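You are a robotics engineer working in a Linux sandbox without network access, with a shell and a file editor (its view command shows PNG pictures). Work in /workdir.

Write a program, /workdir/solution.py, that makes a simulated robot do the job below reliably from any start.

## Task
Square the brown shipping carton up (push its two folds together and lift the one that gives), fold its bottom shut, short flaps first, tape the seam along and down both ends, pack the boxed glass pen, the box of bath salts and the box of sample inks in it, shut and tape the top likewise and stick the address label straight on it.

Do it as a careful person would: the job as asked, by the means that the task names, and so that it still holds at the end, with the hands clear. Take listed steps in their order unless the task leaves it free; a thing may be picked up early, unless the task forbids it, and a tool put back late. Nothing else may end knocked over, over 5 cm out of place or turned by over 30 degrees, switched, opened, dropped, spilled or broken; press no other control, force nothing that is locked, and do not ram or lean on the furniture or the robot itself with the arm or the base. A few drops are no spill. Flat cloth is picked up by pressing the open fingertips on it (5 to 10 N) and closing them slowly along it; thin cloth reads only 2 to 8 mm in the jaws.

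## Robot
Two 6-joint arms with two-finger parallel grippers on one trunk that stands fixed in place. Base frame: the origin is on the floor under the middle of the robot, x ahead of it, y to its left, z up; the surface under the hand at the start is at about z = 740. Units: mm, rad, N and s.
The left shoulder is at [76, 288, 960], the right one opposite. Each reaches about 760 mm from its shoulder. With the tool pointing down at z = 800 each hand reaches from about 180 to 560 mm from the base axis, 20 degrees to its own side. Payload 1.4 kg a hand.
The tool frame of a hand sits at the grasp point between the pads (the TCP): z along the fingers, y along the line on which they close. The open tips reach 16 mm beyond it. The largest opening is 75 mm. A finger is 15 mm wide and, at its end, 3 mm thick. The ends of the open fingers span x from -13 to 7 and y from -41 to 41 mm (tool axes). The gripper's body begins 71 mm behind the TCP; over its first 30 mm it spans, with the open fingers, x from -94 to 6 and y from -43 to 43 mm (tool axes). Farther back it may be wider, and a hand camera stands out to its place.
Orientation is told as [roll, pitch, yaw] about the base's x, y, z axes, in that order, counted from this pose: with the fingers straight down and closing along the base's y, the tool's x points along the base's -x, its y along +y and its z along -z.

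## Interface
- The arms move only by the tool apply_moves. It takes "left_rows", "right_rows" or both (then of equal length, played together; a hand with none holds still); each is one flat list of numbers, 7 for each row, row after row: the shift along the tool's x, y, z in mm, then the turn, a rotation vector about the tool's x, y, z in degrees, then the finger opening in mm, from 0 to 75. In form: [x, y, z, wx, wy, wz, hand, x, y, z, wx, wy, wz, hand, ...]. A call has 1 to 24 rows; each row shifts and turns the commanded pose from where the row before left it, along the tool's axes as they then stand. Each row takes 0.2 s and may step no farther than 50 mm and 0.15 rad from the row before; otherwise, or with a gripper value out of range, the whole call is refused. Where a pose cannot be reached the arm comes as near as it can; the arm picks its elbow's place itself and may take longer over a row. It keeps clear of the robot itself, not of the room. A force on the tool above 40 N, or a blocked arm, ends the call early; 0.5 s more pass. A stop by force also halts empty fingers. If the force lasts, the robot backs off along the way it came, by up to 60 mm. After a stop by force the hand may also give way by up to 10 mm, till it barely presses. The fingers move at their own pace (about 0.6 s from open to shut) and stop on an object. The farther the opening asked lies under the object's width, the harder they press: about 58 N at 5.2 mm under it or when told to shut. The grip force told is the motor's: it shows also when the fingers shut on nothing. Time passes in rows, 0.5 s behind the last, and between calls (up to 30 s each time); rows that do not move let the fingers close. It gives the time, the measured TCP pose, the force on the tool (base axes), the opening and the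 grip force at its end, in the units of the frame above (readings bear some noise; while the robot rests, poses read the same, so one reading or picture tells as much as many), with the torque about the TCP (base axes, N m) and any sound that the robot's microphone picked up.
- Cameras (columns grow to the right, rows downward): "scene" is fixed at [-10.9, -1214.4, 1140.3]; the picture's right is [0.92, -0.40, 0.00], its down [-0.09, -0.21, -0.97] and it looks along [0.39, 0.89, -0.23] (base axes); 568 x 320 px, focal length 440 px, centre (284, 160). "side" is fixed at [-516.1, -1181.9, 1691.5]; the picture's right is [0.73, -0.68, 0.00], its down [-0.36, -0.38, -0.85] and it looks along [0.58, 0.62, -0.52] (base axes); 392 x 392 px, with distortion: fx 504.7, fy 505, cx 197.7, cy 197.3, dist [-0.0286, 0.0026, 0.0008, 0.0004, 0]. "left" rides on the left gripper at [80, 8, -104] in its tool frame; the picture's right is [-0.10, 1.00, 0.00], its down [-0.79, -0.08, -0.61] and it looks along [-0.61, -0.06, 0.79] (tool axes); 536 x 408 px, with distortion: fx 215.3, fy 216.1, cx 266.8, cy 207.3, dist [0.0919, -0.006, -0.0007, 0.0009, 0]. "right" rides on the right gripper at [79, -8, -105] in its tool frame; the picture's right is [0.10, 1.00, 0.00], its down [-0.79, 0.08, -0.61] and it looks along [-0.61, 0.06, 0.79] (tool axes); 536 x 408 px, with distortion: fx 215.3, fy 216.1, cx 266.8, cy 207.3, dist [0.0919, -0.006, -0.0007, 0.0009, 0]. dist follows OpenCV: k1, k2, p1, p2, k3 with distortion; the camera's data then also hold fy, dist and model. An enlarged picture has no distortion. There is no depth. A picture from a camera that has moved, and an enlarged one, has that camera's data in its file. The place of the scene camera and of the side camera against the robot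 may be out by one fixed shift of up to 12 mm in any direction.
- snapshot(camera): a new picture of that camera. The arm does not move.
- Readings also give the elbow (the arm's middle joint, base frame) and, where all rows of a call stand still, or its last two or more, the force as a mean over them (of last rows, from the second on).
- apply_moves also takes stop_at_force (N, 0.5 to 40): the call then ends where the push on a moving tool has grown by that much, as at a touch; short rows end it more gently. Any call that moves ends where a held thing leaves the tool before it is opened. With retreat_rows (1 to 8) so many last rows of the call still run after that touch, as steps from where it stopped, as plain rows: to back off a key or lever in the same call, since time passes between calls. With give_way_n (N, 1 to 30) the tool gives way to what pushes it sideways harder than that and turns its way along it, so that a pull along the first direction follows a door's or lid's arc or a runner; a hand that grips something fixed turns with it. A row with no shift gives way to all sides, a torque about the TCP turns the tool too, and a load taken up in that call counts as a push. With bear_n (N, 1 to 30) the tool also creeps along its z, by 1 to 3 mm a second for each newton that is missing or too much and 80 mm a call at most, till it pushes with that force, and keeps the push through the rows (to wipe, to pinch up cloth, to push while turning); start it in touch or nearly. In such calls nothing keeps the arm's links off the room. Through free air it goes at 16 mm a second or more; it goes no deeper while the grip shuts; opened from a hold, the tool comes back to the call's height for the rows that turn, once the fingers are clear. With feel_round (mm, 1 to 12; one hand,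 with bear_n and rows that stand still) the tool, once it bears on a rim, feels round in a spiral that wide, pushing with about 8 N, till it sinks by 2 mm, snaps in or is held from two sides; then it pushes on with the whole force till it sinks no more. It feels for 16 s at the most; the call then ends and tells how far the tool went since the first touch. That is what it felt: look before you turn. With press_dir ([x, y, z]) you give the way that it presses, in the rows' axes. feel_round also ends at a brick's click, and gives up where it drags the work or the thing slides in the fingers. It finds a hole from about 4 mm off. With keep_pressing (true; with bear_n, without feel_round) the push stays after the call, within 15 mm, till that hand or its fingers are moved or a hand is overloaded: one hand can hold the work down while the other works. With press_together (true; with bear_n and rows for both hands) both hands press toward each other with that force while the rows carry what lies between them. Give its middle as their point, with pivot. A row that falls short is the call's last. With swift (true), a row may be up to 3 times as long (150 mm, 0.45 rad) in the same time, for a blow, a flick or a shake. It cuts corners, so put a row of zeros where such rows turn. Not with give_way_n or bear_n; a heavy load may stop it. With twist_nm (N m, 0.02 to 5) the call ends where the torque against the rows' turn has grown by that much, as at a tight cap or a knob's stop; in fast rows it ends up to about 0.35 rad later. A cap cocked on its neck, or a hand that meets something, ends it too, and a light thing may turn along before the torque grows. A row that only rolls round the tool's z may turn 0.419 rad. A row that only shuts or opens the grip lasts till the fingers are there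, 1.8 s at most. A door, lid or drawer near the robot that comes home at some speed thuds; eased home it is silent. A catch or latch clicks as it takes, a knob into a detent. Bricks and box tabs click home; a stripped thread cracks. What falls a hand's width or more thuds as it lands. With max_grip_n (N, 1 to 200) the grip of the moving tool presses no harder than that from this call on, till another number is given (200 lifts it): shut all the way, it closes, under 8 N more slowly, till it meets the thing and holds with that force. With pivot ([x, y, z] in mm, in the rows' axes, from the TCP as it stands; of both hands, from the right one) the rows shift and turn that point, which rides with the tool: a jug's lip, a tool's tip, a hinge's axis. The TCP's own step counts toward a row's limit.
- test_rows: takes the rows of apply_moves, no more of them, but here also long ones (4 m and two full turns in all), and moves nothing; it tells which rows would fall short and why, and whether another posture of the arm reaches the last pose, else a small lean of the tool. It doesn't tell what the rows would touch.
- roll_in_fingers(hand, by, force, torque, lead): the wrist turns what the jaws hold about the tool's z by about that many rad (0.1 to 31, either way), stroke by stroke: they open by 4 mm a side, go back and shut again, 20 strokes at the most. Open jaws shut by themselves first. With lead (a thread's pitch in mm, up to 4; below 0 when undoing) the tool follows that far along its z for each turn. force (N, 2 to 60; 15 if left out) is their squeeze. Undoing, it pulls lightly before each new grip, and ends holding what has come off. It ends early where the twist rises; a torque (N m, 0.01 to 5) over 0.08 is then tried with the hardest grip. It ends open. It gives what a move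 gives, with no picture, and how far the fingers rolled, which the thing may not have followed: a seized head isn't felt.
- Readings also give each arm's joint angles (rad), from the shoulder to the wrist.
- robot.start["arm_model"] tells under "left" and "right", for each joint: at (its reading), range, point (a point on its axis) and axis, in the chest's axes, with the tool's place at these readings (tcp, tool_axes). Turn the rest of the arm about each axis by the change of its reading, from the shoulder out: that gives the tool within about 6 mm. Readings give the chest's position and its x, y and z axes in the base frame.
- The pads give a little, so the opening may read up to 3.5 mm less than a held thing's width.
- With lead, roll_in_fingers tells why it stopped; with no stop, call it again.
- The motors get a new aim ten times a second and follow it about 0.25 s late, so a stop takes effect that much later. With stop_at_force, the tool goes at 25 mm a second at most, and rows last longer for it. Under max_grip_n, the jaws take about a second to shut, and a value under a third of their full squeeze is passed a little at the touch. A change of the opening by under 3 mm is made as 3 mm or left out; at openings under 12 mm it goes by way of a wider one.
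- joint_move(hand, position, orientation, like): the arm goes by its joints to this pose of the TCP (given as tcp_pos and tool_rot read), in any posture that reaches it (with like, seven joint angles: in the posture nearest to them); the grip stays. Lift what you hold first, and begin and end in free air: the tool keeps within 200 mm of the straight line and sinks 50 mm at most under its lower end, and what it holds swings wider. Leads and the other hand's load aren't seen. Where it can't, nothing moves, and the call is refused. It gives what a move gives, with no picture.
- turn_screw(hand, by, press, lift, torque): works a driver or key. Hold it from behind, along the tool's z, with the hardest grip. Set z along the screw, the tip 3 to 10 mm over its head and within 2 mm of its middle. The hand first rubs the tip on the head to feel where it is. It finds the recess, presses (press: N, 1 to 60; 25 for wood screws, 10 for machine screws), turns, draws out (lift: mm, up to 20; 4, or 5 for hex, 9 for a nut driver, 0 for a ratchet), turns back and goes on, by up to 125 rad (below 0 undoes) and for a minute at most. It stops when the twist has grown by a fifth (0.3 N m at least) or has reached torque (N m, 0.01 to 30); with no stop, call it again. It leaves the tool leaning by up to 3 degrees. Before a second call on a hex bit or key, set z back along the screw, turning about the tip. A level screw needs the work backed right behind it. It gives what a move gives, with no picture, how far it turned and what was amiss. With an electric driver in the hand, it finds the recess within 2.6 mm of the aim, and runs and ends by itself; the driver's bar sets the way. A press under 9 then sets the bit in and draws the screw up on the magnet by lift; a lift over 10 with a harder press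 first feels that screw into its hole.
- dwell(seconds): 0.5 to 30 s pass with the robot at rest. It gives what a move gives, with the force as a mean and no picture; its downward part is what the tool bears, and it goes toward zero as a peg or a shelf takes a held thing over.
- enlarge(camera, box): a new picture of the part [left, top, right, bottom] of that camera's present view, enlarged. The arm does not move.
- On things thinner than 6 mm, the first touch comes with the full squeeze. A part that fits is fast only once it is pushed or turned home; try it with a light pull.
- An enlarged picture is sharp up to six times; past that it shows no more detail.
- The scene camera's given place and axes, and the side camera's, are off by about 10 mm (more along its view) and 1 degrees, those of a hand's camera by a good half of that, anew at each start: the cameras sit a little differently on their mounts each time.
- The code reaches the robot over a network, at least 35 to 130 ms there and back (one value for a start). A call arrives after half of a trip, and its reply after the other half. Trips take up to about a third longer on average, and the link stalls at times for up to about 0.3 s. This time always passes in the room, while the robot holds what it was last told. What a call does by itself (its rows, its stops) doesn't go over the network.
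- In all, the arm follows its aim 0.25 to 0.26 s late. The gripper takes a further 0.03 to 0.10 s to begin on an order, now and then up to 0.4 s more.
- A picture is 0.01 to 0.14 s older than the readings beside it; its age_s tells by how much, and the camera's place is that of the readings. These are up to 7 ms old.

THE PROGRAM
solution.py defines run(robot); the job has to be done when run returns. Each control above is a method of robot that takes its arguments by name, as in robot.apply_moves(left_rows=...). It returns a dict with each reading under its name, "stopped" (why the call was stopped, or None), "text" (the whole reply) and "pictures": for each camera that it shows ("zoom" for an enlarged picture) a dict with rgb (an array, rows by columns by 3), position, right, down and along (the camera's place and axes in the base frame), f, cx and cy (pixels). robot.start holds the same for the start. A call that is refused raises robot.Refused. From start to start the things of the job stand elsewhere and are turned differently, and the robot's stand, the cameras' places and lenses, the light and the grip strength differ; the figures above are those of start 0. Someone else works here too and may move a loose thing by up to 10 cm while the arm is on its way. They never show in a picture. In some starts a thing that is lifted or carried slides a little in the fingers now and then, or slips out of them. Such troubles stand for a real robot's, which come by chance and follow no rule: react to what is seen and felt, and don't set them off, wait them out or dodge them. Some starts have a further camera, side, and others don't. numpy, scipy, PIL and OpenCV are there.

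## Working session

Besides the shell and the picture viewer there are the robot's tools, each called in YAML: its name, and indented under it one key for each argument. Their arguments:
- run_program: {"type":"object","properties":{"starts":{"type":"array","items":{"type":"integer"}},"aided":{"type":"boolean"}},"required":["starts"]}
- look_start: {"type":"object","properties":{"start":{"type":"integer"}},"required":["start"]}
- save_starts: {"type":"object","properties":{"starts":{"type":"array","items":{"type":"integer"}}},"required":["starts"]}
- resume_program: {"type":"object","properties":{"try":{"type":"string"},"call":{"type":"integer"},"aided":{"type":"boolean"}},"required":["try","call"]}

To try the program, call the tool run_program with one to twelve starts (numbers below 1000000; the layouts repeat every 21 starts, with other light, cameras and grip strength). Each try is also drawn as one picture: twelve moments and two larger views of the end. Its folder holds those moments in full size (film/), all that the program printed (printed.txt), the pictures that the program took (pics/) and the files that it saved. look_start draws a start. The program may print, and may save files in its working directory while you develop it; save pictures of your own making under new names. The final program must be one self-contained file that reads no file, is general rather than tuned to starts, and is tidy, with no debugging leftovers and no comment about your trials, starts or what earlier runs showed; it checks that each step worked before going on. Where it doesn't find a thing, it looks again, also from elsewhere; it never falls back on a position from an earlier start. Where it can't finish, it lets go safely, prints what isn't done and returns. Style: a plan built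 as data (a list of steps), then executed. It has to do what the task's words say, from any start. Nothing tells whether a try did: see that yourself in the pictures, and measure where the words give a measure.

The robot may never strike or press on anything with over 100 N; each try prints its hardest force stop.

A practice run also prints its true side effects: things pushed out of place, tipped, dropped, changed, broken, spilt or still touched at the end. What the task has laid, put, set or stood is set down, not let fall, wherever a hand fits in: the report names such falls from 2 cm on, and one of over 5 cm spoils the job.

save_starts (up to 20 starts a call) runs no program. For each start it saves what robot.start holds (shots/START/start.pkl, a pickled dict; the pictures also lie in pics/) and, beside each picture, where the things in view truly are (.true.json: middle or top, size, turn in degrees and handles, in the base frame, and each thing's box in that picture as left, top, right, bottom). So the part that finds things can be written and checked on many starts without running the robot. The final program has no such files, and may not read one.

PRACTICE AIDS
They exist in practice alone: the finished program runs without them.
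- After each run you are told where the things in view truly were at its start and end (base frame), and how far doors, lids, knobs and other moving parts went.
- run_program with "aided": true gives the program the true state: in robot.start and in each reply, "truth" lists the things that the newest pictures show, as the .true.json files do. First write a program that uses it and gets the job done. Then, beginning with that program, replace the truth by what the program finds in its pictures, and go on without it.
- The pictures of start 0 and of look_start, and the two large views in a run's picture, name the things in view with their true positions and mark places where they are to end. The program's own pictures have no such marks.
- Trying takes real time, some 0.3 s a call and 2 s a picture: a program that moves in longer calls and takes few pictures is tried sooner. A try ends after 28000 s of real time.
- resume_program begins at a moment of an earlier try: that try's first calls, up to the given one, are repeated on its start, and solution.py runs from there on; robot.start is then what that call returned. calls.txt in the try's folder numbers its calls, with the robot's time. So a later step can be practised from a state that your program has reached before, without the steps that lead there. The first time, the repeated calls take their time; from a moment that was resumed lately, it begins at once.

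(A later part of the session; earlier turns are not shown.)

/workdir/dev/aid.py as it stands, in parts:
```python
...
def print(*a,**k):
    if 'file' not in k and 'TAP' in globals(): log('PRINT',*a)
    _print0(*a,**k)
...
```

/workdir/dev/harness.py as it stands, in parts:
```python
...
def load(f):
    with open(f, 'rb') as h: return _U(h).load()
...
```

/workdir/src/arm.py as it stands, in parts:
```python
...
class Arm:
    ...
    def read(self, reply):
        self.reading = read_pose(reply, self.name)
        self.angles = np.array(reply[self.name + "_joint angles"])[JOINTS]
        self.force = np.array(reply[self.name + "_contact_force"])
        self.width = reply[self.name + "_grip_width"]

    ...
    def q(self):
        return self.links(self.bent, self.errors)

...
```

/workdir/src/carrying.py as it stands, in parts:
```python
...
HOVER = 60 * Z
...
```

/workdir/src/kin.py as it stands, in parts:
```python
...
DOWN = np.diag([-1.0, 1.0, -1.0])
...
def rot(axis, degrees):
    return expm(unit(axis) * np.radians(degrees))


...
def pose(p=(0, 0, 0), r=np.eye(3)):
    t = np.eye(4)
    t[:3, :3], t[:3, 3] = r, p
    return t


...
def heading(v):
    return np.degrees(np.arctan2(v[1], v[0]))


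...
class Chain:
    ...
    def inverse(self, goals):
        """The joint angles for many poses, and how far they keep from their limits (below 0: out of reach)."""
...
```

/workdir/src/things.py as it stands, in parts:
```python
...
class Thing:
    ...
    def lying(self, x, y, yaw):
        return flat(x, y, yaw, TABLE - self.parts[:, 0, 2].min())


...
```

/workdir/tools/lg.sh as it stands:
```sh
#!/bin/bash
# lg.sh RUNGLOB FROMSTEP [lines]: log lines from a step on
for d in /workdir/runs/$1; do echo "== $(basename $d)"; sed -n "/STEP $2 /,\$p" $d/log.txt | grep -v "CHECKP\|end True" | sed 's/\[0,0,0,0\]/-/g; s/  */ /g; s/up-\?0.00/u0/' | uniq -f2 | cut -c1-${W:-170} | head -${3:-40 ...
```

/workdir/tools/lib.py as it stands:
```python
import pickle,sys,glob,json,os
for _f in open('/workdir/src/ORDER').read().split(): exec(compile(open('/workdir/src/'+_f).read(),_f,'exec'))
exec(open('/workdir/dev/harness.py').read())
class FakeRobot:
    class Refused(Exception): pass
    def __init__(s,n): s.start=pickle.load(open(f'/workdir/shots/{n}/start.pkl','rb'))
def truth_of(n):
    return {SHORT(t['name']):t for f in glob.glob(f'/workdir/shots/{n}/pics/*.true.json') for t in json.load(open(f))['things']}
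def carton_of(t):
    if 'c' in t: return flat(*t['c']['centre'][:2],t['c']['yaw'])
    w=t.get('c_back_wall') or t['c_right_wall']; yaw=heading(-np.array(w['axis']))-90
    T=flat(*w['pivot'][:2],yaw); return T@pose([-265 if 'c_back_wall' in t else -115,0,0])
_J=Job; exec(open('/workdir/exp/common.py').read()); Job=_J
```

```bash
cd /workdir && cat src/sight.py src/taping.py src/label.py
```

```text
# ----------------------------------------------------------------------------------------------------------------------
# Finding things in pictures
# ----------------------------------------------------------------------------------------------------------------------

TABLE_SIZE = np.array([700.0, 1300])
AREAS = [("left", (250, 550), (-50, 420)), ("left", (450, 780), (-120, 380)), ("right", (250, 600), (-780, -420)),
         ("right", (450, 800), (-780, -250)), ("right", (250, 700), (-450, 0))]


def steps_across(picture, image, frames, length):
    """For each frame, by how much an image of the table grows across a line along the frame's y, summed along that line."""
    points = frames[:, None] @ np.array([[side, y, 0, 1] for side in (-7, 7) for y in np.linspace(0, length, 60)])[..., None]
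    points = points[..., :3, 0].reshape(len(frames), 2, -1, 3)
    steps = np.diff(sample(cv2.blur(image, (3, 3)), picture.pixels(points)), axis=1)[:, 0]
    return (np.clip(steps, -0.1, 0.1) * picture.shows(points).all(axis=1)).sum(axis=1)


def find_table(pictures, nearest):
    """The frame at the near right corner of the table, on which something lies at this distance ahead."""
    fronts = np.array([flat(x, -250, yaw) @ pose(-650 * Y) for x in np.arange(120, nearest + 25, 4) for yaw in np.arange(-4, 4.1, 0.8)])
    front = fronts[sum(steps_across(picture, picture.like("grey") / 4, fronts, 1200) for picture in pictures).argmax()]
    corners = np.array([front @ pose(Y * y) for y in np.arange(-160, 161, 5)])
    sides = sum(np.abs(steps_across(picture, channel, corners @ flat(0, y, -90, 0), 600)) for picture in pictures
                for channel in np.moveaxis(np.log(picture.colour), -1, 0) for y in (0, TABLE_SIZE[1]))
    return corners[sides.argmax()]


def board_face(frame):
    return [Box(frame @ pose(r=rot(Y, 28)), [0, -210, 0], [3, 210, 300])]


def find_board(pictures, table):
    """The frame in the middle of the foot of the board with the instructions, or None."""
    frames = [nudged(table, [450, TABLE_SIZE[1] / 2, yaw]) for yaw in (-6, 0, 6)]
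    frame = sweep(pictures[::2], "white", board_face, frames, 180, 15)
    fit = fit_outline(pictures, "white", lambda x: board_face(nudged(frame, x)), [15, 15, 5], searches=(12, 6, 3))
    return nudged(frame, fit.x) if fit.share > 0.5 and fit.count > 100 else None


def room_boxes(table, board):
    """The board with its stand, and the wall beyond the table's left edge."""
    return [Box(board @ pose(r=rot(Y, 28)), [-6, -218, -20], [40, 218, 310]), Box(board, [90, -218, 0], [300, 218, 200]),
            Box(table, [-600, TABLE_SIZE[1] + 70, -700], [900, 1700, 1300])]


def best_views(pictures, points, count=2):
    """The pictures that show most of these points from nearest."""
    def worth(picture):
        return picture.shows(points).mean() ** 2 / np.linalg.norm(points.mean(axis=0) - picture.frame[:3, 3])
    return [picture for picture in sorted(pictures, key=worth, reverse=True)[:count] if worth(picture) > 0]


def refined(thing, pictures, frame, others=()):
    """Where a thing lies that is expected within 15 mm of a frame, or None."""
    pictures = best_views(pictures, np.vstack([box.corners() for box in thing.marks(frame)[-2:]]))
    if not pictures:
        return None
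    frame = sweep(pictures, thing.colour, thing.marks, [nudged(frame, [0, 0, yaw]) for yaw in (0, -5, 5, -10, 10)], 12, 4)
    fit = fit_outline(pictures, thing.colour, lambda x: thing.marks(nudged(frame, x)), [15, 15, 10], [*others, *thing.shades(frame)])
    return nudged(frame, fit.x) if fit.share > 0.72 and fit.count > 20 and fit.spread.max() < 2.5 else None


def found_near(thing, pictures, frame, reach, others=()):
    """Where a thing lies that may be turned in any way, within so many mm of a frame, or None."""
    views = best_views(pictures, frame[:3, 3] + SIGNS * [reach, reach, 0], 3)
    frame = sweep(views, thing.colour, thing.marks, [nudged(frame, [0, 0, yaw]) for yaw in thing.yaws], reach, 10)
    return refined(thing, pictures, frame, others)


def fit_grasp(picture, thing, grasp):
    """The grasp, near to this one, in which a hand's picture shows the thing that it holds; or None."""
    for _ in range(2):
        frame = picture.tool @ inv(grasp)
        fit = fit_outline([picture], thing.colour, lambda x: thing.marks(frame @ grasp @ twist(x) @ inv(grasp)),
                          [4, 1, 4, 0.5, 2.5, 0.5], thing.shades(frame), (7, 4, 3))
        grasp = grasp @ inv(twist(fit.x))
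    return grasp if fit.share > 0.8 and fit.count > 12 else None


def patches(picture, colour, height, others):
    """The patches of a colour that may be things with their tops at this height, as their numbers of pixels and their middles."""
    mask = (picture.like(colour) > (0.85 if colour == "white" else 0.6)) & ~picture.hidden
    _, _, stats, middles = cv2.connectedComponentsWithStats(mask.astype(np.uint8))
    counts, middles, eye = stats[:, cv2.CC_STAT_AREA], picture.on_plane(np.nan_to_num(middles), height), picture.frame[:3, 3]
    areas = counts * (((middles - eye) @ picture.frame[:3, 2]) / picture.focal[0]) ** 2
    good = (counts > 50) & (areas > 700) & (areas < 22000) & np.all([box.entry(eye, middles - eye) > 1.3 for box in others], axis=0)
    return list(zip(counts[good], middles[good]))


def varied(carton, x):
    """The carton shifted on the table, turned, sheared and with its flaps bent, by the numbers in x."""
    result = carton.copy(corner=carton.corner + x[3]).at(carton.site + x[:3])
    result.flaps = {flap: angle + by for (flap, angle), by in zip(carton.flaps.items(), x[4:])}
    return result


def fit_carton(pictures, carton, others):
    """Lays the carton's outline on pictures. Gives the carton and the fit."""
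    loose = 4.0 if carton.corner > 8 else 0.1
    spread = [15, 15, 6, 2 * loose, *(loose if angle < 70 else 0.1 for angle in carton.flaps.values())]
    fit = fit_outline(pictures, "card", lambda x: varied(carton, x).boxes(), spread, others)
    return varied(carton, fit.x), fit


def flap_angle(pictures, carton, flap):
    """The angle at which the free edges of a flap lie best on edges in the pictures."""
    angles, half = np.arange(-20, 111, 1.5), (WIDTH if flap[0] in SHORT_WALLS else LENGTH) / 2 - 3
    rim = np.array([[x, 0, FLAP] for x in np.linspace(6 - half, half - 6, 14)])
    others, scores = [box for name, box in carton.panels().items() if name != flap], np.zeros(len(angles))
    points = np.array([apply(carton.flap(*flap, angle), rim + np.multiply.outer([-4, 3], Z)[:, None]) for angle in angles])
    for picture in pictures:
        eye = picture.frame[:3, 3]
        shown = picture.shows(points).all(axis=1) & ~np.any([box.entry(eye, points[:, 0] - eye) < 0.98 for box in others], axis=0)
        steps = np.diff(sample(picture.brightness, picture.pixels(points)), axis=1)[:, 0]
        scores += np.abs((np.clip(steps, -0.2, 0.2) * shown).sum(axis=1))
    return angles[gaussian_filter1d(scores, 1).argmax()]


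class Sight:
    """Finds the things on the table, and the carton, with the hands' cameras."""

    def __init__(self, rig):
        self.rig, self.table = rig, None

    def on_table(self, points, margin=0.0):
        local = apply(inv(self.table), points)[..., :2]
        return ((local > margin) & (local < TABLE_SIZE - margin)).all(axis=-1)

    def place(self, thing, frame):
        thing.frame = frame
        self.rig.obstacles[thing.name] = thing.boxes(frame)

    def scan(self, hand, xs, ys):
        """A picture of a part of the table."""
        points = np.array([[x, y, TABLE + 20] for x in np.linspace(*xs, 4) for y in np.linspace(*ys, 4)])
        return self.rig.watch(getattr(self.rig, hand), points, (280, 480), (45, 90))

    def spot(self, thing, pictures):
        """Searches pictures for a thing anywhere on the table. Gives its frame, or None."""
        found = [patch for picture in pictures for patch in patches(picture, thing.colour, TABLE + thing.size[2], self.rig.obstacles["room"])]
        tried = []
        for _, near in sorted(found, key=lambda patch: -patch[0]):
            if len(tried) < 5 and self.on_table(near, -30) and all(np.linalg.norm(near - place) > 50 for place in tried):
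                tried.append(near)
                frame = found_near(thing, pictures, thing.lying(*near[:2], 0), max(0.35 * thing.size[0], 50), self.rig.besides(thing.name, "unseen"))
                if frame is not None:
                    return frame
        return None

    def search(self, thing, pictures=()):
        """Finds a thing in these pictures or else in new ones, first of the place where it was."""
        areas = AREAS * 2
        if thing.frame is not None:
            x, y = thing.frame[:2, 3]
            areas = [("left" if y > -100 else "right", (x - 130, x + 130), (y - 130, y + 130))] * 2 + AREAS
        frame = self.spot(thing, pictures)
        if frame is None:
            frame = first((self.spot(thing, [self.scan(*area)]) for area in areas), f"the {thing.name} is not found")
        self.place(thing, frame)

    def relook(self, arm, thing):
        """Looks at a thing from where the hand is. Tells whether it lies where it was thought to."""
        before, pictures = thing.frame, [self.rig.look(arm)]
        frame = refined(thing, pictures, before, self.rig.besides(thing.name, "unseen"))
        if frame is None:
            self.search(thing, pictures)
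        else:
            self.place(thing, frame)
        distance, angle = gap(before, thing.frame)
        return frame is not None and distance < 7 and angle < 5

    def grasp_of(self, arm, thing):
        """How the hand's camera sees it hold a thing, or None."""
        picture, grasp = self.rig.look(arm), thing.grasp if thing.seen_grasp is None else thing.seen_grasp
        found = fit_grasp(picture, thing, grasp)
        if found is None and thing.seen_grasp is not None:
            frames = [picture.tool @ pose(r=rot(Y, angle)) @ inv(grasp) for angle in (0, -6, 6, -12, 12, -20, 20)]
            frame = sweep([picture], thing.colour, thing.marks, frames, 21, 3, picture.tool[:3, [0, 2]].T)
            found = fit_grasp(picture, thing, inv(frame) @ picture.tool)
        return found

    def carton_in(self, pictures, guesses):
        """The carton as these pictures show it, or None. It is taken to be much like one of the guesses."""
        others, best = self.rig.besides("carton"), (0.7, None)
        for reach, step, yaws in ((20, 5, range(-6, 7, 3)), (140, 14, range(-42, 43, 7))):
            for guess in guesses:
                frames = [guess.at(guess.site + [0, 0, yaw]).frame for yaw in yaws]
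                frame = sweep(pictures, "card", lambda frame: guess.copy(frame).boxes(), frames, reach, step)
                carton, fit = fit_carton(pictures, guess.copy(frame), others)
                if fit.count > 60 and fit.share > best[0]:
                    best = fit.share, carton
                if best[0] > 0.88:
                    break
            if best[1]:
                return best[1]
        return None

    def measure(self, guesses, flaps=()):
        """Finds the carton, and the angles of these flaps, in a picture of each hand's camera."""
        for farther in (0, 50, 110):
            pictures = [self.rig.watch(arm, guesses[0].corners(), (290 + farther, 400 + farther), (40, 75)) for arm in self.rig.arms]
            carton = self.carton_in(pictures, guesses)
            if carton:
                carton.flaps.update({flap: flap_angle(pictures, carton, flap) for flap in flaps})
                return carton
        raise Trouble("the carton is not found")

    def taped(self, carton):
        """Whether tape runs along the whole seam and down both ends."""
        seam, seen = seam_of(carton), []
        for arm in self.rig.arms:
            end = -arm.side * (LENGTH / 2 + BOARD)
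            stations = np.array([[x, 0, 0] for x in np.linspace(0, 0.92 * end, 6)] + [[end, 0, -z] for z in (10, 18, 26)])
            points = apply(seam, stations + np.multiply.outer([-12, 12, -40, 40], Y)[:, None])
            bearing = heading(seam[:3, 0] * end)
            picture = self.rig.watch(arm, points.reshape(-1, 3), (190, 330), (25, 60), (bearing - 55, bearing + 55))
            strength = sample(np.linalg.norm(picture.tint, axis=2), picture.pixels(points))
            seen.append((strength[:2].mean(axis=0) > strength[2:].min(axis=0) + 0.1)[picture.shows(points).all(axis=0)])
        return np.concatenate(seen).mean() > 0.9

    def inside(self, arm, thing, carton):
        """Whether a thing shows through the carton's opening."""
        picture, mouth = self.rig.look(arm), seam_of(carton)
        v, u = np.nonzero((picture.like(thing.colour) > 0.5) & ~picture.hidden)
        if len(u) < 150:
            return False
        places = apply(inv(mouth), picture.on_plane(np.column_stack([u, v]), thing.frame[2, 3] + thing.size[2] / 2))
        return (np.abs(places[:, :2]) < [LENGTH / 2, WIDTH / 2]).all(axis=1).sum() > 150
# ----------------------------------------------------------------------------------------------------------------------
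# Taping a seam
# ----------------------------------------------------------------------------------------------------------------------

ROLLER, ROLLER_RADIUS = np.array([142, -49.5, 0]), 12.0
WALL_REACH, TAIL = LENGTH / 2 + BOARD + ROLLER_RADIUS, 44.0
Strip = namedtuple("Strip", "seam grasp start hold brace slopes")


def gun_at(seam, along_it, above, slope):
    """The gun's frame with its roller's axle at a place by the seam and its handle raised by a slope in degrees."""
    turned = seam[:3, :3] @ axes(-Y, X) @ rot(Z, -slope)
    return pose(apply(seam, [along_it, 0, above]) - turned @ ROLLER, turned)


def blade_reach(slope):
    """Where along the seam the roller is when the gun leans on the left wall with its blade."""
    return -LENGTH / 2 - BOARD - max(ROLLER_RADIUS, 25.5 * np.sin(np.radians(slope)) - 10 * np.cos(np.radians(slope)))


STATIONS = [(WALL_REACH + 30, -TAIL), (WALL_REACH, -TAIL), (WALL_REACH, 0), (100, 12), (50, 12),
            (0, 12), (-50, 12), (-100, 12), (-WALL_REACH, 0), (-WALL_REACH, -TAIL), (blade_reach(50), -TAIL)]


class Taping:
    """The right hand draws the gun up the right wall, along the seam and down the left wall; the left holds the carton."""

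    def __init__(self, rig, hands):
        self.rig, self.hands = rig, hands

    def plan(self, shut, grasp):
        """How to tape this carton with the gun in this grasp, or None."""
        rig, seam = self.rig, seam_of(shut)
        scene = dict(ignore=("carton", "table"), touched=[shut.boxes()] * 5)
        slopes = np.arange(0, 91, 10)
        layers = [[gun_at(seam, *station, slope) @ grasp for slope in slopes] for station in STATIONS]
        costs, best = np.zeros((len(STATIONS), len(slopes))), None
        costs[:3, :-1] = costs[3, :-3] = costs[10, slopes != 50] = np.inf
        for finish in slopes[2:5]:
            costs[7:10] = np.where(slopes == finish, 0, np.inf)
            gun = rig.plan(rig.right, layers, costs, np.abs(slopes[:, None] - slopes) <= 30, ignore=("carton", "arm"), grip=22)
            if gun is None:
                continue
            for spot in ([-40, 0, 0], [-50, 30, 0], [-50, 62, 0]):
                points = apply(seam, spot) + np.outer([25, 0, 0, 0, 0], Z)
                brace = rig.plan(rig.left, **fingertip_layers(points, np.tile(Z, (5, 1)), 52, flat_side=1), **scene,
                                 links=np.eye(len(ANY_TURN), dtype=bool), others=gun.qs[[7, 7, 8, 9, 10]], grip=0, thrust=-15 * Z)
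                if brace and (best is None or gun.cost + brace.cost + spot[1] / 10 < best[0]):
                    best = gun.cost + brace.cost + spot[1] / 10, gun, brace
        if best is None:
            return None
        _, gun, brace = best
        turns, links, leans = paired_turns([0, 180], np.arange(-56, 57, 8))
        faces = np.array([seam @ pose([-55, 0, above], axes(-Y, X)) for above in (60, 30, 0, 0)])
        hold = rig.plan(rig.left, faces[:, None] @ touching(0 * Y, Y, turns), ((np.abs(leans) - 40) / 25) ** 2, links, **scene,
                        others=gun.qs[[0, 0, 2, 4]], grip=75, thrust=-15 * Z)
        return hold and Strip(seam, grasp, gun.qs[0], hold, brace, slopes[gun.picks])

    def roll(self, seam, grasp, keys, **options):
        """Takes the roller through places, each with the gun's slope and its push along the seam and upward.

        Gives where the roller has got to, by the seam."""
        arm, at = self.rig.right, apply(inv(grasp), ROLLER)
        self.rig.straight({arm: [gun_at(seam, *key[:3]) @ grasp for key in keys]},
                          {arm: [seam[:3, :3] @ [key[3], 0, key[4]] for key in keys]}, at=at, **{"step": 8, **options})
        self.note("roller", keys[-1], apply(inv(seam) @ arm.tool, at))
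        return apply(inv(seam) @ arm.tool, at)

    def stick(self, roll, along_it, above, slope):
        """Presses the roller on a wall until tape is heard to come off the roll. Gives the push that it took."""
        for push in -np.sign(along_it) * np.array([5, 6.5, 8]):
            self.rig.heard = ""
            roll([(along_it, above, slope, push, 0), (along_it, above - 8 * np.sign(push), slope, push, 0)], rows=4)
            if "rip" in self.rig.heard:
                return push
        raise Trouble("the tape does not stick")

    def tape(self, strip, shut):
        rig, (seam, grasp, _, hold, brace, slopes) = self.rig, strip
        left, right, lengthwise = rig.left, rig.right, seam[:3, 0]
        roll = partial(self.roll, seam, grasp)
        self.hands.expect(shut, bent=[(wall, shut.up) for wall in LONG_WALLS])
        self.hands.go_to({left: hold}, {left: 75})
        rig.straight({left: [hold.poses[1], blend(hold.poses[1], hold.poses[2], 0.5), hold.poses[2]]}, {left: np.outer([-2, -8, -14], Z)}, rows=4)
        self.hands.place_carton(shut)
        rig.fingers({left: 44})

        roll([(WALL_REACH + 8, -TAIL - 8, 90, 0, 0)])
        rig.settle(right, at=apply(inv(grasp), ROLLER))
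        rig.straight({left: hold.poses[2]}, {left: -15 * Z + 2.5 * lengthwise}, rows=2)
        roll([(WALL_REACH, -TAIL - 8, 90, 0, 0)], rows=3)
        push = self.stick(roll, WALL_REACH, -TAIL - 8, 90)
        roll([(WALL_REACH, -10, 90, push, 0)], step=5)
        for above in (-4, 0, 4, 8, 12):
            if roll([(WALL_REACH, above, 90, push, 0)], rows=2)[0] < WALL_REACH - 11:
                break
        on_top = [(*station, slope, 0, -6) for station, slope in zip(STATIONS[3:8], slopes[3:8])]
        roll(on_top[:2], rows=4)
        rig.straight({left: hold.poses[[2, 0]]}, rows=3)
        rig.park(left)
        roll(on_top[2:])

        slope = slopes[9]
        self.hands.go_to({left: brace})
        rig.straight({left: brace.poses[[1, 1]]}, {left: [0 * Z, -15 * Z - 2 * lengthwise]}, rows=4)
        self.note("braced")
        for along_it in (-110, -116, -121, -126, -131, -136):
            if roll([(along_it, 12, slope, 0, -4.5)], rows=2)[2] < 2:
                break
        push = self.stick(roll, -WALL_REACH, -8, slope)
        roll([(-WALL_REACH, -TAIL - 4, slope, push, 0)], step=5)
        rig.heard = ""
        for slope in (46, 52, 58):
            roll([(blade_reach(slope), -TAIL - 4, slope, 3, 0)], degrees=3)
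            if "snap" in rig.heard:
                break
        roll([(blade_reach(slope) - 8, -TAIL - 4, slope, 0, 0)], rows=3)
        rig.straight({left: brace.poses[[1, 0]]}, rows=3)
        rig.park(left)
        for off in (40, 80, 130):
            if "snap" not in rig.heard:
                roll([(-WALL_REACH - off, -TAIL - 4, 72, 0, 0)], degrees=4)
        rig.straight({right: shifted(right.target, 70 * Z - 25 * lengthwise)})
# ----------------------------------------------------------------------------------------------------------------------
# The label
# ----------------------------------------------------------------------------------------------------------------------

LABEL_LENGTH, PINCHED = 114.0, 14.0
LABEL_SPOT = pose([-8, -18, 0])                                   # in the frame of the seam
Pinch = namedtuple("Pinch", "swing side")
PINCHES = [Pinch(swing, side) for swing in (-15, 0, -28, 15, -40, 28) for side in (-1, 1)]
Sticking = namedtuple("Sticking", "take lay pin dab")


def pinching(label, pinch, pitch, raised=0.0):
    """The tool's pose with the label's near end between the fingertips, raised about its far end by so many degrees."""
    tip = LABEL_LENGTH / 2 * X - (LABEL_LENGTH - PINCHED) * rot(Y, raised)[:, 0]
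    return label @ pose(tip, rot(Y, pitch) @ rot(Z, pinch.swing) @ axes(X, pinch.side * Y)) @ pose(-TIP)


class Labelling:
    """The left hand takes the label and lays it on the carton, the right one pins it, and the left one dabs it down."""

    def __init__(self, rig, hands):
        self.rig, self.hands = rig, hands

    def plan_taking(self, label, pinch):
        ways = [[at @ pose(-35 * Z), at, pinching(label, pinch, pitch, 25), shifted(at, 70 * Z - 20 * label[:3, 0])]
                for pitch in (0, 10, 20, 30) for at in [pinching(label, pinch, pitch)]]
        return self.rig.choose(self.rig.left, ways, np.array([0, 1, 3, 12]), grip=14, room=2, ignore=("label", "arm"))

    def plan_dabbing(self, carton, spot):
        turns, links, leans = paired_turns([0, 180], np.arange(-56, 57, 8))
        faces = np.array([spot @ pose([x, 0, above], axes(-Y, X)) for x, above in ((50, 20), (50, 0), (-50, 0))])
        return self.rig.plan(self.rig.left, faces[:, None] @ touching(0 * Y, Y, turns), ((np.abs(leans) - 30) / 25) ** 2,
                             links, grip=56, ignore=("carton", "arm"), touched=[carton.boxes()] * 3)

    def plan(self, carton, label):
        """The ways of both hands for sticking this label on the carton, or None."""
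        rig, walls, spot, best = self.rig, carton.boxes(), seam_of(carton) @ LABEL_SPOT, None
        points = apply(spot, [[44, 0, 25], [44, 0, 0], [5, 0, 0], [5, 0, 25]])
        dab = self.plan_dabbing(carton, spot)
        for pinch in PINCHES if dab else ():
            take = self.plan_taking(label, pinch)
            ways = [[shifted(pinching(spot, pinch, pitch, 50), 25 * Z)] + [pinching(spot, pinch, pitch, raised) for raised in (45, 30, 17, 6)]
                    + [pinching(spot, pinch, pitch, 6) @ pose(-40 * Z)] for pitch in (28, 34, 40)]
            lay = take and rig.choose(rig.left, ways, np.array([0, 1, 4]), grip=8, ignore=("carton", "arm"), touched=[walls] * 6, room=2)
            with rig.left.supposing(grip=8):
                pin = lay and rig.plan(rig.right, **fingertip_layers(points, np.tile(Z, (4, 1)), 55, flat_side=1), grip=0, thrust=-5 * Z,
                                       links=np.eye(len(ANY_TURN), dtype=bool), ignore=("carton",), touched=[walls] * 4, others=lay.qs[[4] * 4])
            cost = pin and take.cost + lay.cost + pin.cost + abs(pinch.swing) / 8
            if pin and (best is None or cost < best[0]):
                best = cost, Sticking(take, lay, pin, dab)

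    def take(self, way):
        rig, left = self.rig, self.rig.left
        self.hands.go_to({left: way}, {left: 14})
        rig.straight({left: way.poses[1]}, step=8)
        rig.settle(left, within=1.2)
        rig.fingers({left: 0})
        rig.straight({left: way.poses[2:]}, step=8)
        self.note("label taken")

    def press(self, arm, at, force):
        """Comes down on a place from just above it, and presses."""
        self.rig.straight({arm: [shifted(at, 10 * Z), at, at]}, {arm: np.outer([0, 0, -force], Z)}, rows=2)

    def lift(self, arm):
        self.rig.straight({arm: [arm.target, shifted(arm.target, 10 * Z)]}, rows=2)

    def lay(self, lay, pin):
        rig, (left, right) = self.rig, self.rig.arms
        with left.supposing(held=np.array([[0, 0, z, 42] for z in (45, 80)])):
            self.hands.go_to({left: lay})
        rig.straight({left: lay.poses[1]}, step=8)
        rig.settle(left, within=1.2)
        rig.straight({left: lay.poses[2:5]}, step=6)
        self.note("laid")
        self.hands.go_to({right: pin})
        self.press(right, pin.poses[1], 5)
        self.lift(right)
        self.press(right, pin.poses[2], 5)
        self.note("pinned")
        rig.fingers({left: 8})
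        rig.straight({left: lay.poses[5]}, step=4)
        self.lift(right)
        rig.straight({right: pin.poses[3]})
        rig.park(right)

    def dab(self, way):
        """Presses the label on with the left fingertips, place by place."""
        left = self.rig.left
        for opening in (16, 56):
            self.hands.go_to({left: way}, {left: opening})
            for share in np.linspace(0, 1, 6):
                self.press(left, blend(way.poses[1], way.poses[2], share), 7)
                self.lift(left)
            self.note("dabbed")
```

```bash
cd /workdir && cat > /tmp/t.py <<'E'
exec(open('/workdir/tools/lib.py').read())
d=load('/workdir/runs/062_start5/ck_0049_s3.pkl'); job=d['job']; rig=job.rig; a=rig.right; gun=job.gun
print(a.errors[:6], np.degrees(a.chain.low), np.degrees(a.chain.high))
G=[(30,-42,0),(35,-50,0),(40,-65,0),(30,-70,0),(30,-42,10),(30,-42,20),(45,-75,0)]
for n in range(20):
    try: t=truth_of(n)['red_tape_gun']
    except Exception as e: print(n,'-'); continue
    f=gun.lying(*t['centre'][:2],t['yaw']); out=[]
    for lean,x,roll in G:
        g=pose([x,-17,-7],rot(X,-roll)@rot(Y,-lean)@DOWN); q,s=a.chain.inverse(np.array([f@g,pose(HOVER)@f@g])); out.append(np.degrees(s.min()))
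    print(n,t['centre'][:2],t['yaw'],np.array(out),np.degrees(q[0]).round() if out[0]<5 else '')
E
python3 /tmp/t.py; grep -n "def inverse" -A48 src/kin.py
```

```text
[ 0.4  0.2  0.7 -0.3  1.   3.2] [-141.8  -82.1   28.6  -85.1    5.8 -111.4] [167.3 112.3 170.4  84.8 175.1 114.6]
0 -
1 -
2 -
3 -
4 -
5 -
6 -
7 -
8 [509.0, -514.0] 3.0 [62.  63.9 56.6 64.1 64.7 58.5 50.5] 
9 -
10 -
11 -
12 -
13 -
14 -
15 -
16 -
17 -
18 -
19 -
220:    def inverse(self, goals):
221-        """The joint angles for many poses, and how far they keep from their limits (below 0: out of reach)."""
222-        p, s = self.points, self.spins
223-        motion = np.reshape(goals, (-1, 4, 4)) @ inv(self.tool)
224-        wrist = p[5] + s[5] * np.dot(p[4] - p[5], s[5])
225-        place = motion[:, :3, :3] @ wrist + motion[:, :3, 3] - p[0]
226-        swing = angle_about(s[0], wrist - p[0], place)
227-        back = spun(s[0], -swing)
228-        place, spin = (back @ place[..., None])[..., 0] + p[0], back @ motion[:, :3, :3]
229-        way, hand = spin @ s[5], np.sign(np.cross(s[4], s[5]) @ s[1])
230-        bend = np.arcsin(np.clip(hand * way @ s[1], -1, 1)) - np.arcsin(hand * s[5] @ s[1])
231-        pitch = angle_about(s[1], s[5], way)
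232-        roll = angle_about(s[5], s[4], spun(s[4], -bend) @ spun(s[1], -pitch) @ spin @ s[4])
233-        span = place - spun(s[1], pitch) @ (wrist - p[3]) - p[1]
234-        upper, lower = p[2] - p[1], p[3] - p[2]
235-        cosine = ((span ** 2).sum(axis=1) - upper @ upper - lower @ lower) / 2 / np.sqrt((upper @ upper) * (lower @ lower))
236-        crook = angle_about(s[1], upper, lower)
237-        elbow = np.sign(crook) * np.arccos(np.clip(cosine, -1, 1)) - crook
238-        lift = angle_about(s[1], upper + spun(s[1], elbow) @ lower, span)
239-        qs = self.q0 + np.column_stack([swing, lift, elbow * np.sign(s[2] @ s[1]),
240-                                        (pitch - lift - elbow) * np.sign(s[3] @ s[1]), bend, roll])
241-        qs = wrap(qs, 2 * np.pi)
242-        return qs, np.minimum(qs - self.low, self.high - qs).min(axis=1)
```

```bash
cd /workdir && cat > /tmp/t.py <<'E'
exec(open('/workdir/tools/lib.py').read())
d=load('/workdir/runs/062_start5/ck_0049_s3.pkl'); job=d['job']; rig=job.rig; a=rig.right; gun=job.gun
G=[(30,-42,0),(35,-50,0),(40,-65,0),(30,-70,0),(30,-42,10),(30,-42,20),(45,-75,0)]
fs={int(f.split('_start')[1].split('/')[0])%21:f for f in sorted(glob.glob('/workdir/runs/*/ck_*_s3.pkl'))}
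for n in sorted(fs):
    j=load(fs[n])['job']; f=j.gun.frame; out=[]
    for lean,x,roll in G:
        g=pose([x,-17,-7],rot(X,-roll)@rot(Y,-lean)@DOWN); q,s=a.chain.inverse(np.array([f@g,pose(HOVER)@f@g])); out.append(np.degrees(s.min()))
        if len(out)==1: q0=np.degrees(q).round()
    print(n,f[:2,3].round(),round(heading(f[:,0])),np.array(out),q0.tolist() if out[0]<12 else '')
E
python3 /tmp/t.py; tools/lg.sh 062_start5 5 12 | cut -c1-200
```

```text
0 [ 405. -631.] 6 [49.2 53.5 48.6 49.3 54.9 54.  43.3] 
1 [ 473. -649.] 14 [28.9 35.9 42.4 34.5 47.2 50.9 42.7] 
2 [ 396. -607.] -2 [59.2 57.2 52.  59.6 56.  47.9 46.9] 
3 [ 499. -536.] 0 [62.2 64.2 56.4 64.4 64.7 58.6 50.2] 
4 [ 529. -565.] 26 [27.6 34.2 40.4 32.9 46.6 49.  42. ] 
5 [ 546. -650.] 11 [-14.9  11.2  26.    8.7  24.   41.5  35. ] [[-43.0, 80.0, 28.0, 54.0, 66.0, -50.0], [-43.0, 80.0, 14.0, 68.0, 66.0, -50.0]]
6 [ 561. -531.] 1 [48.5 58.2 62.6 57.4 56.8 63.2 59.1] 
7 [ 502. -672.] -2 [25.8 37.2 48.1 36.  41.3 53.1 50.7] 
8 [ 520. -509.] 4 [60.9 63.8 58.9 63.1 67.  60.7 52.6] 
9 [ 606. -606.] -16 [16.1 34.1 49.8 33.3 24.1 30.2 59.4] 
10 [ 438. -535.] 11 [59.1 56.3 51.  59.  53.9 45.6 45.7] 
11 [ 654. -544.] 32 [-14.9 -14.9 -14.9 -14.9 -14.9   7.2 -14.9] [[-30.0, 87.0, 14.0, 64.0, 64.0, -58.0], [-30.0, 81.0, 14.0, 70.0, 64.0, -58.0]]
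12 [ 494. -648.] -12 [45.9 55.7 61.7 54.9 54.8 62.4 58.1] 
== 062_start5
110 206s STEP 5 lay the tape gun ready
110 206s PRINT lay the tape gun ready: the tape gun cannot be laid ready
125 231s end False cpu6
125 231s PRINT stopped after step 5
```

```bash
cd /workdir && tools/lg.sh 062_start0 2 90 | cut -c1-190
```

```text
== 062_start0
40 88s STEP 2 find the table and the things on it
40 88s calib [ 398.3 -165.6 -84.8] [-0.3 -0.1 0.2 4.7 -0.5 -5.1 0.2 -0.1 -0.2 0.1 -0.3] [-0.2 -0.1 0. 0. -3.9 -0.1 -0.2 0.1 -0.1 -0.2 -0.3]
49 104s search label [531.4 64.5] 13 err [ 4.2 -3.7 0. ] -0.7 tilt 0 
49 104s search tape gun [ 405.3 -631.3] 6 err [-3.7 -0.5 0. ] 0.1 tilt 0 
51 109s search pen [237.5 60.4] 98 err [-2.1 -2.8 0.5] -0.2 tilt 0 
51 109s search bath salts [379.8 149. ] 136 err [-5.7 -5.7 0. ] 0.4 tilt 0 
51 109s search inks [413.7 24.9] 27 err [ 4. -1.8 0.5] -1.6 tilt 0 
51 109s table [ 201.1 -899.9] 0.8 board [ 658.9 -265.1]
51 109s STEP 3 choose where to work
51 109s sites {1: [405, -165, 3], -1: [415, -170, 3], 0: [380, -215, -5]} {1: 40, -1: 33} {1: [390, -165, 3], -1: [400, -170, 3]}
51 109s STEP 4 move the goods out of the way
56 136s relook 1 bath salts [379.5 148.6] 134 err [-5.7 -5.2 0. ] -0.7 tilt 0 
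62 143s grasp0 bath salts [-2.1 0.4 2.7] [0.1 0.5 0.1] w 54.2 true-old [-6.6 0.3 0.2] 0
65 149s grasp bath salts [ 1.2 -0.1 5.4] [-0.1 -1.3 -0.1] w 54.2 true-old [-12. 2.7 -4.7] 1
70 155s relook 1 bath salts [476.2 350.9] -90 err [ 0. 11.6 0. ] -0.5 tilt 0 BAD
74 164s search pen [242.8 39. ] 98 err [-24. -4.9 0.5] -0.2 tilt 0 BAD
74 164s relook 0 pen [234.5 62.1] 98 err [0. 0. 0.5] -0.0 tilt 0 
77 166s relook 1 pen [239.6 63.9] 98 err [ 1.1 -5.3 0.5] -0.3 tilt 0 
82 173s grasp0 pen [-0.2 -3.1 10.3] [ 0.4 1.2 -0.3] w 47.6 true-old [-7.1 -1.9 0.6] 0
83 175s >> stopped in row 3 (left hand): the held thing left the tool; the commanded pose is now the measured one []
83 175s PRINT move the goods out of the way: a move has been stopped short
90 183s search pen [234.2 64.1] 98 err [ 0.3 -5.8 0.5] -0.5 tilt 0 
93 187s relook 1 pen [232.2 64.5] 98 err [ 1.1 -3.9 0.5] -0.4 tilt 0 
98 194s grasp0 pen [ 0. -2.1 7.4] [ 0.3 -2.5 0.3] w 47.8 true-old [-7.8 -1.7 0.6] 0
99 196s >> stopped in row 4 (left hand): the held thing left the tool; the commanded pose is now the measured one []
99 196s PRINT move the goods out of the way: a move has been stopped short
106 204s search pen [227. 62.4] 98 err [-0.5 -8.5 0.5] -0.3 tilt 0 
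109 208s relook 1 pen [221.8 65.7] 98 err [ 3.5 -3.9 0.5] -0.1 tilt 0 
114 213s grasp0 pen unseen w 48.0 true-old [-6.4 -4. 0.6] 0
125 229s relook 1 pen [604.8 323.6] -90 err [8.2 9.7 0.5] -0.9 tilt 0 BAD
128 236s relook 1 inks [417.4 25.8] 28 err [ 7.7 -2.8 0.5] -0.4 tilt 0 
137 245s grasp0 inks [0.6 1.9 1. ] [ 0.1 -0.7 0.2] w 51.2 true-old [-9. 1.7 0.7] 0
140 250s grasp inks [ 0.7 -0. 6.1] [0.1 0.1 0.1] w 51.2 true-old [-13.5 -4.7 -5.8] 1
147 257s relook 1 inks [295.9 348.5] 89 err [ 3.3 -11.3 0.5] -0.8 tilt 0 BAD
147 257s STEP 5 lay the tape gun ready
154 269s relook 1 tape gun [ 404.9 -630.2] 7 err [-4. 0.7 0. ] 0.9 tilt 0 
164 278s grasp0 tape gun [-0.7 -0.1 0.8] [-0. -0.6 0. ] w 21.8 true-old [4.7 0.4 1.1] 0
167 286s grasp tape gun [ 0.1 -0.2 -0.1] [-0. 0.1 0.1] w 21.8 true-old [ 4.1 0.6 -0.6] 0
173 292s relook 1 tape gun [ 297.5 -739.2] -144 err [ 8.2 -1.6 0. ] 0.2 tilt 0 
173 292s STEP 6 slide the flat carton to its site
177 299s seen [405.0, -240.1, 5.1] u0 c1.8 - - cpu1
177 299s true [405.7, -240.0, 5.6] u0 c2.0 - - 
183 312s . arrived l[-1.1 0.4 -0.8] r[ 0.1 -0.8 0. ] | [405.7, -240.0, 5.6] u0 c2.0 - -
192 326s seen [385.4, -280.2, -3.9] u0 c1.8 - - cpu1
192 326s true [386.5, -280.0, -3.4] u0 c2.0 - - 
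196 329s seen [386.2, -281.0, -3.7] u0 c1.8 - - cpu1
196 329s true [386.6, -280.0, -3.3] u0 c2.0 - - 
202 340s . arrived l[ 0. -1.6 -1.3] r[-1.4 0.7 0.4] | [386.6, -280.0, -3.4] u0 c2.0 - -
211 349s seen [378.0, -286.6, -5.5] u0 c1.9 - - cpu1
211 349s true [379.2, -286.5, -4.7] u0 c2.0 - - 
215 355s seen [378.1, -286.7, -5.2] u0 c2.3 - - cpu1
215 355s true [379.2, -286.5, -4.7] u0 c2.0 - - 
221 365s . arrived l[1.8 1.7 0.6] r[ 0.2 1.2 -0. ] | [379.2, -286.5, -4.7] u0 c2.0 - -
230 380s seen [377.8, -285.4, -5.6] u0 c1.9 - - cpu1
230 380s true [378.7, -286.6, -4.6] u0 c2.0 - - 
234 385s seen [377.6, -287.3, -5.4] u0 c1.8 - - cpu1
234 385s true [378.7, -286.5, -4.6] u0 c2.0 - - 
238 396s . arrived l[ 0.3 -1. -0.3] r[0.6 1. 0.1] | [378.7, -286.6, -4.6] u0 c2.0 - -
247 408s seen [376.8, -287.3, -5.3] u0 c2.0 - - cpu1
247 408s true [377.5, -287.3, -4.9] u0 c2.0 - - 
251 412s seen [378.0, -287.5, -5.6] u0 c2.0 - - cpu1
251 412s true [377.6, -287.4, -4.9] u0 c2.0 - - 
257 423s . arrived l[-0. 0.5 0.4] r[-0.1 -0.5 0.5] | [377.5, -287.3, -4.9] u0 c2.0 - -
266 432s seen [376.1, -287.5, -5.5] u0 c1.9 - - cpu1
266 432s true [377.2, -287.4, -4.9] u0 c2.0 - - 
266 432s end False cpu12
266 432s PRINT stopped after step 6
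```

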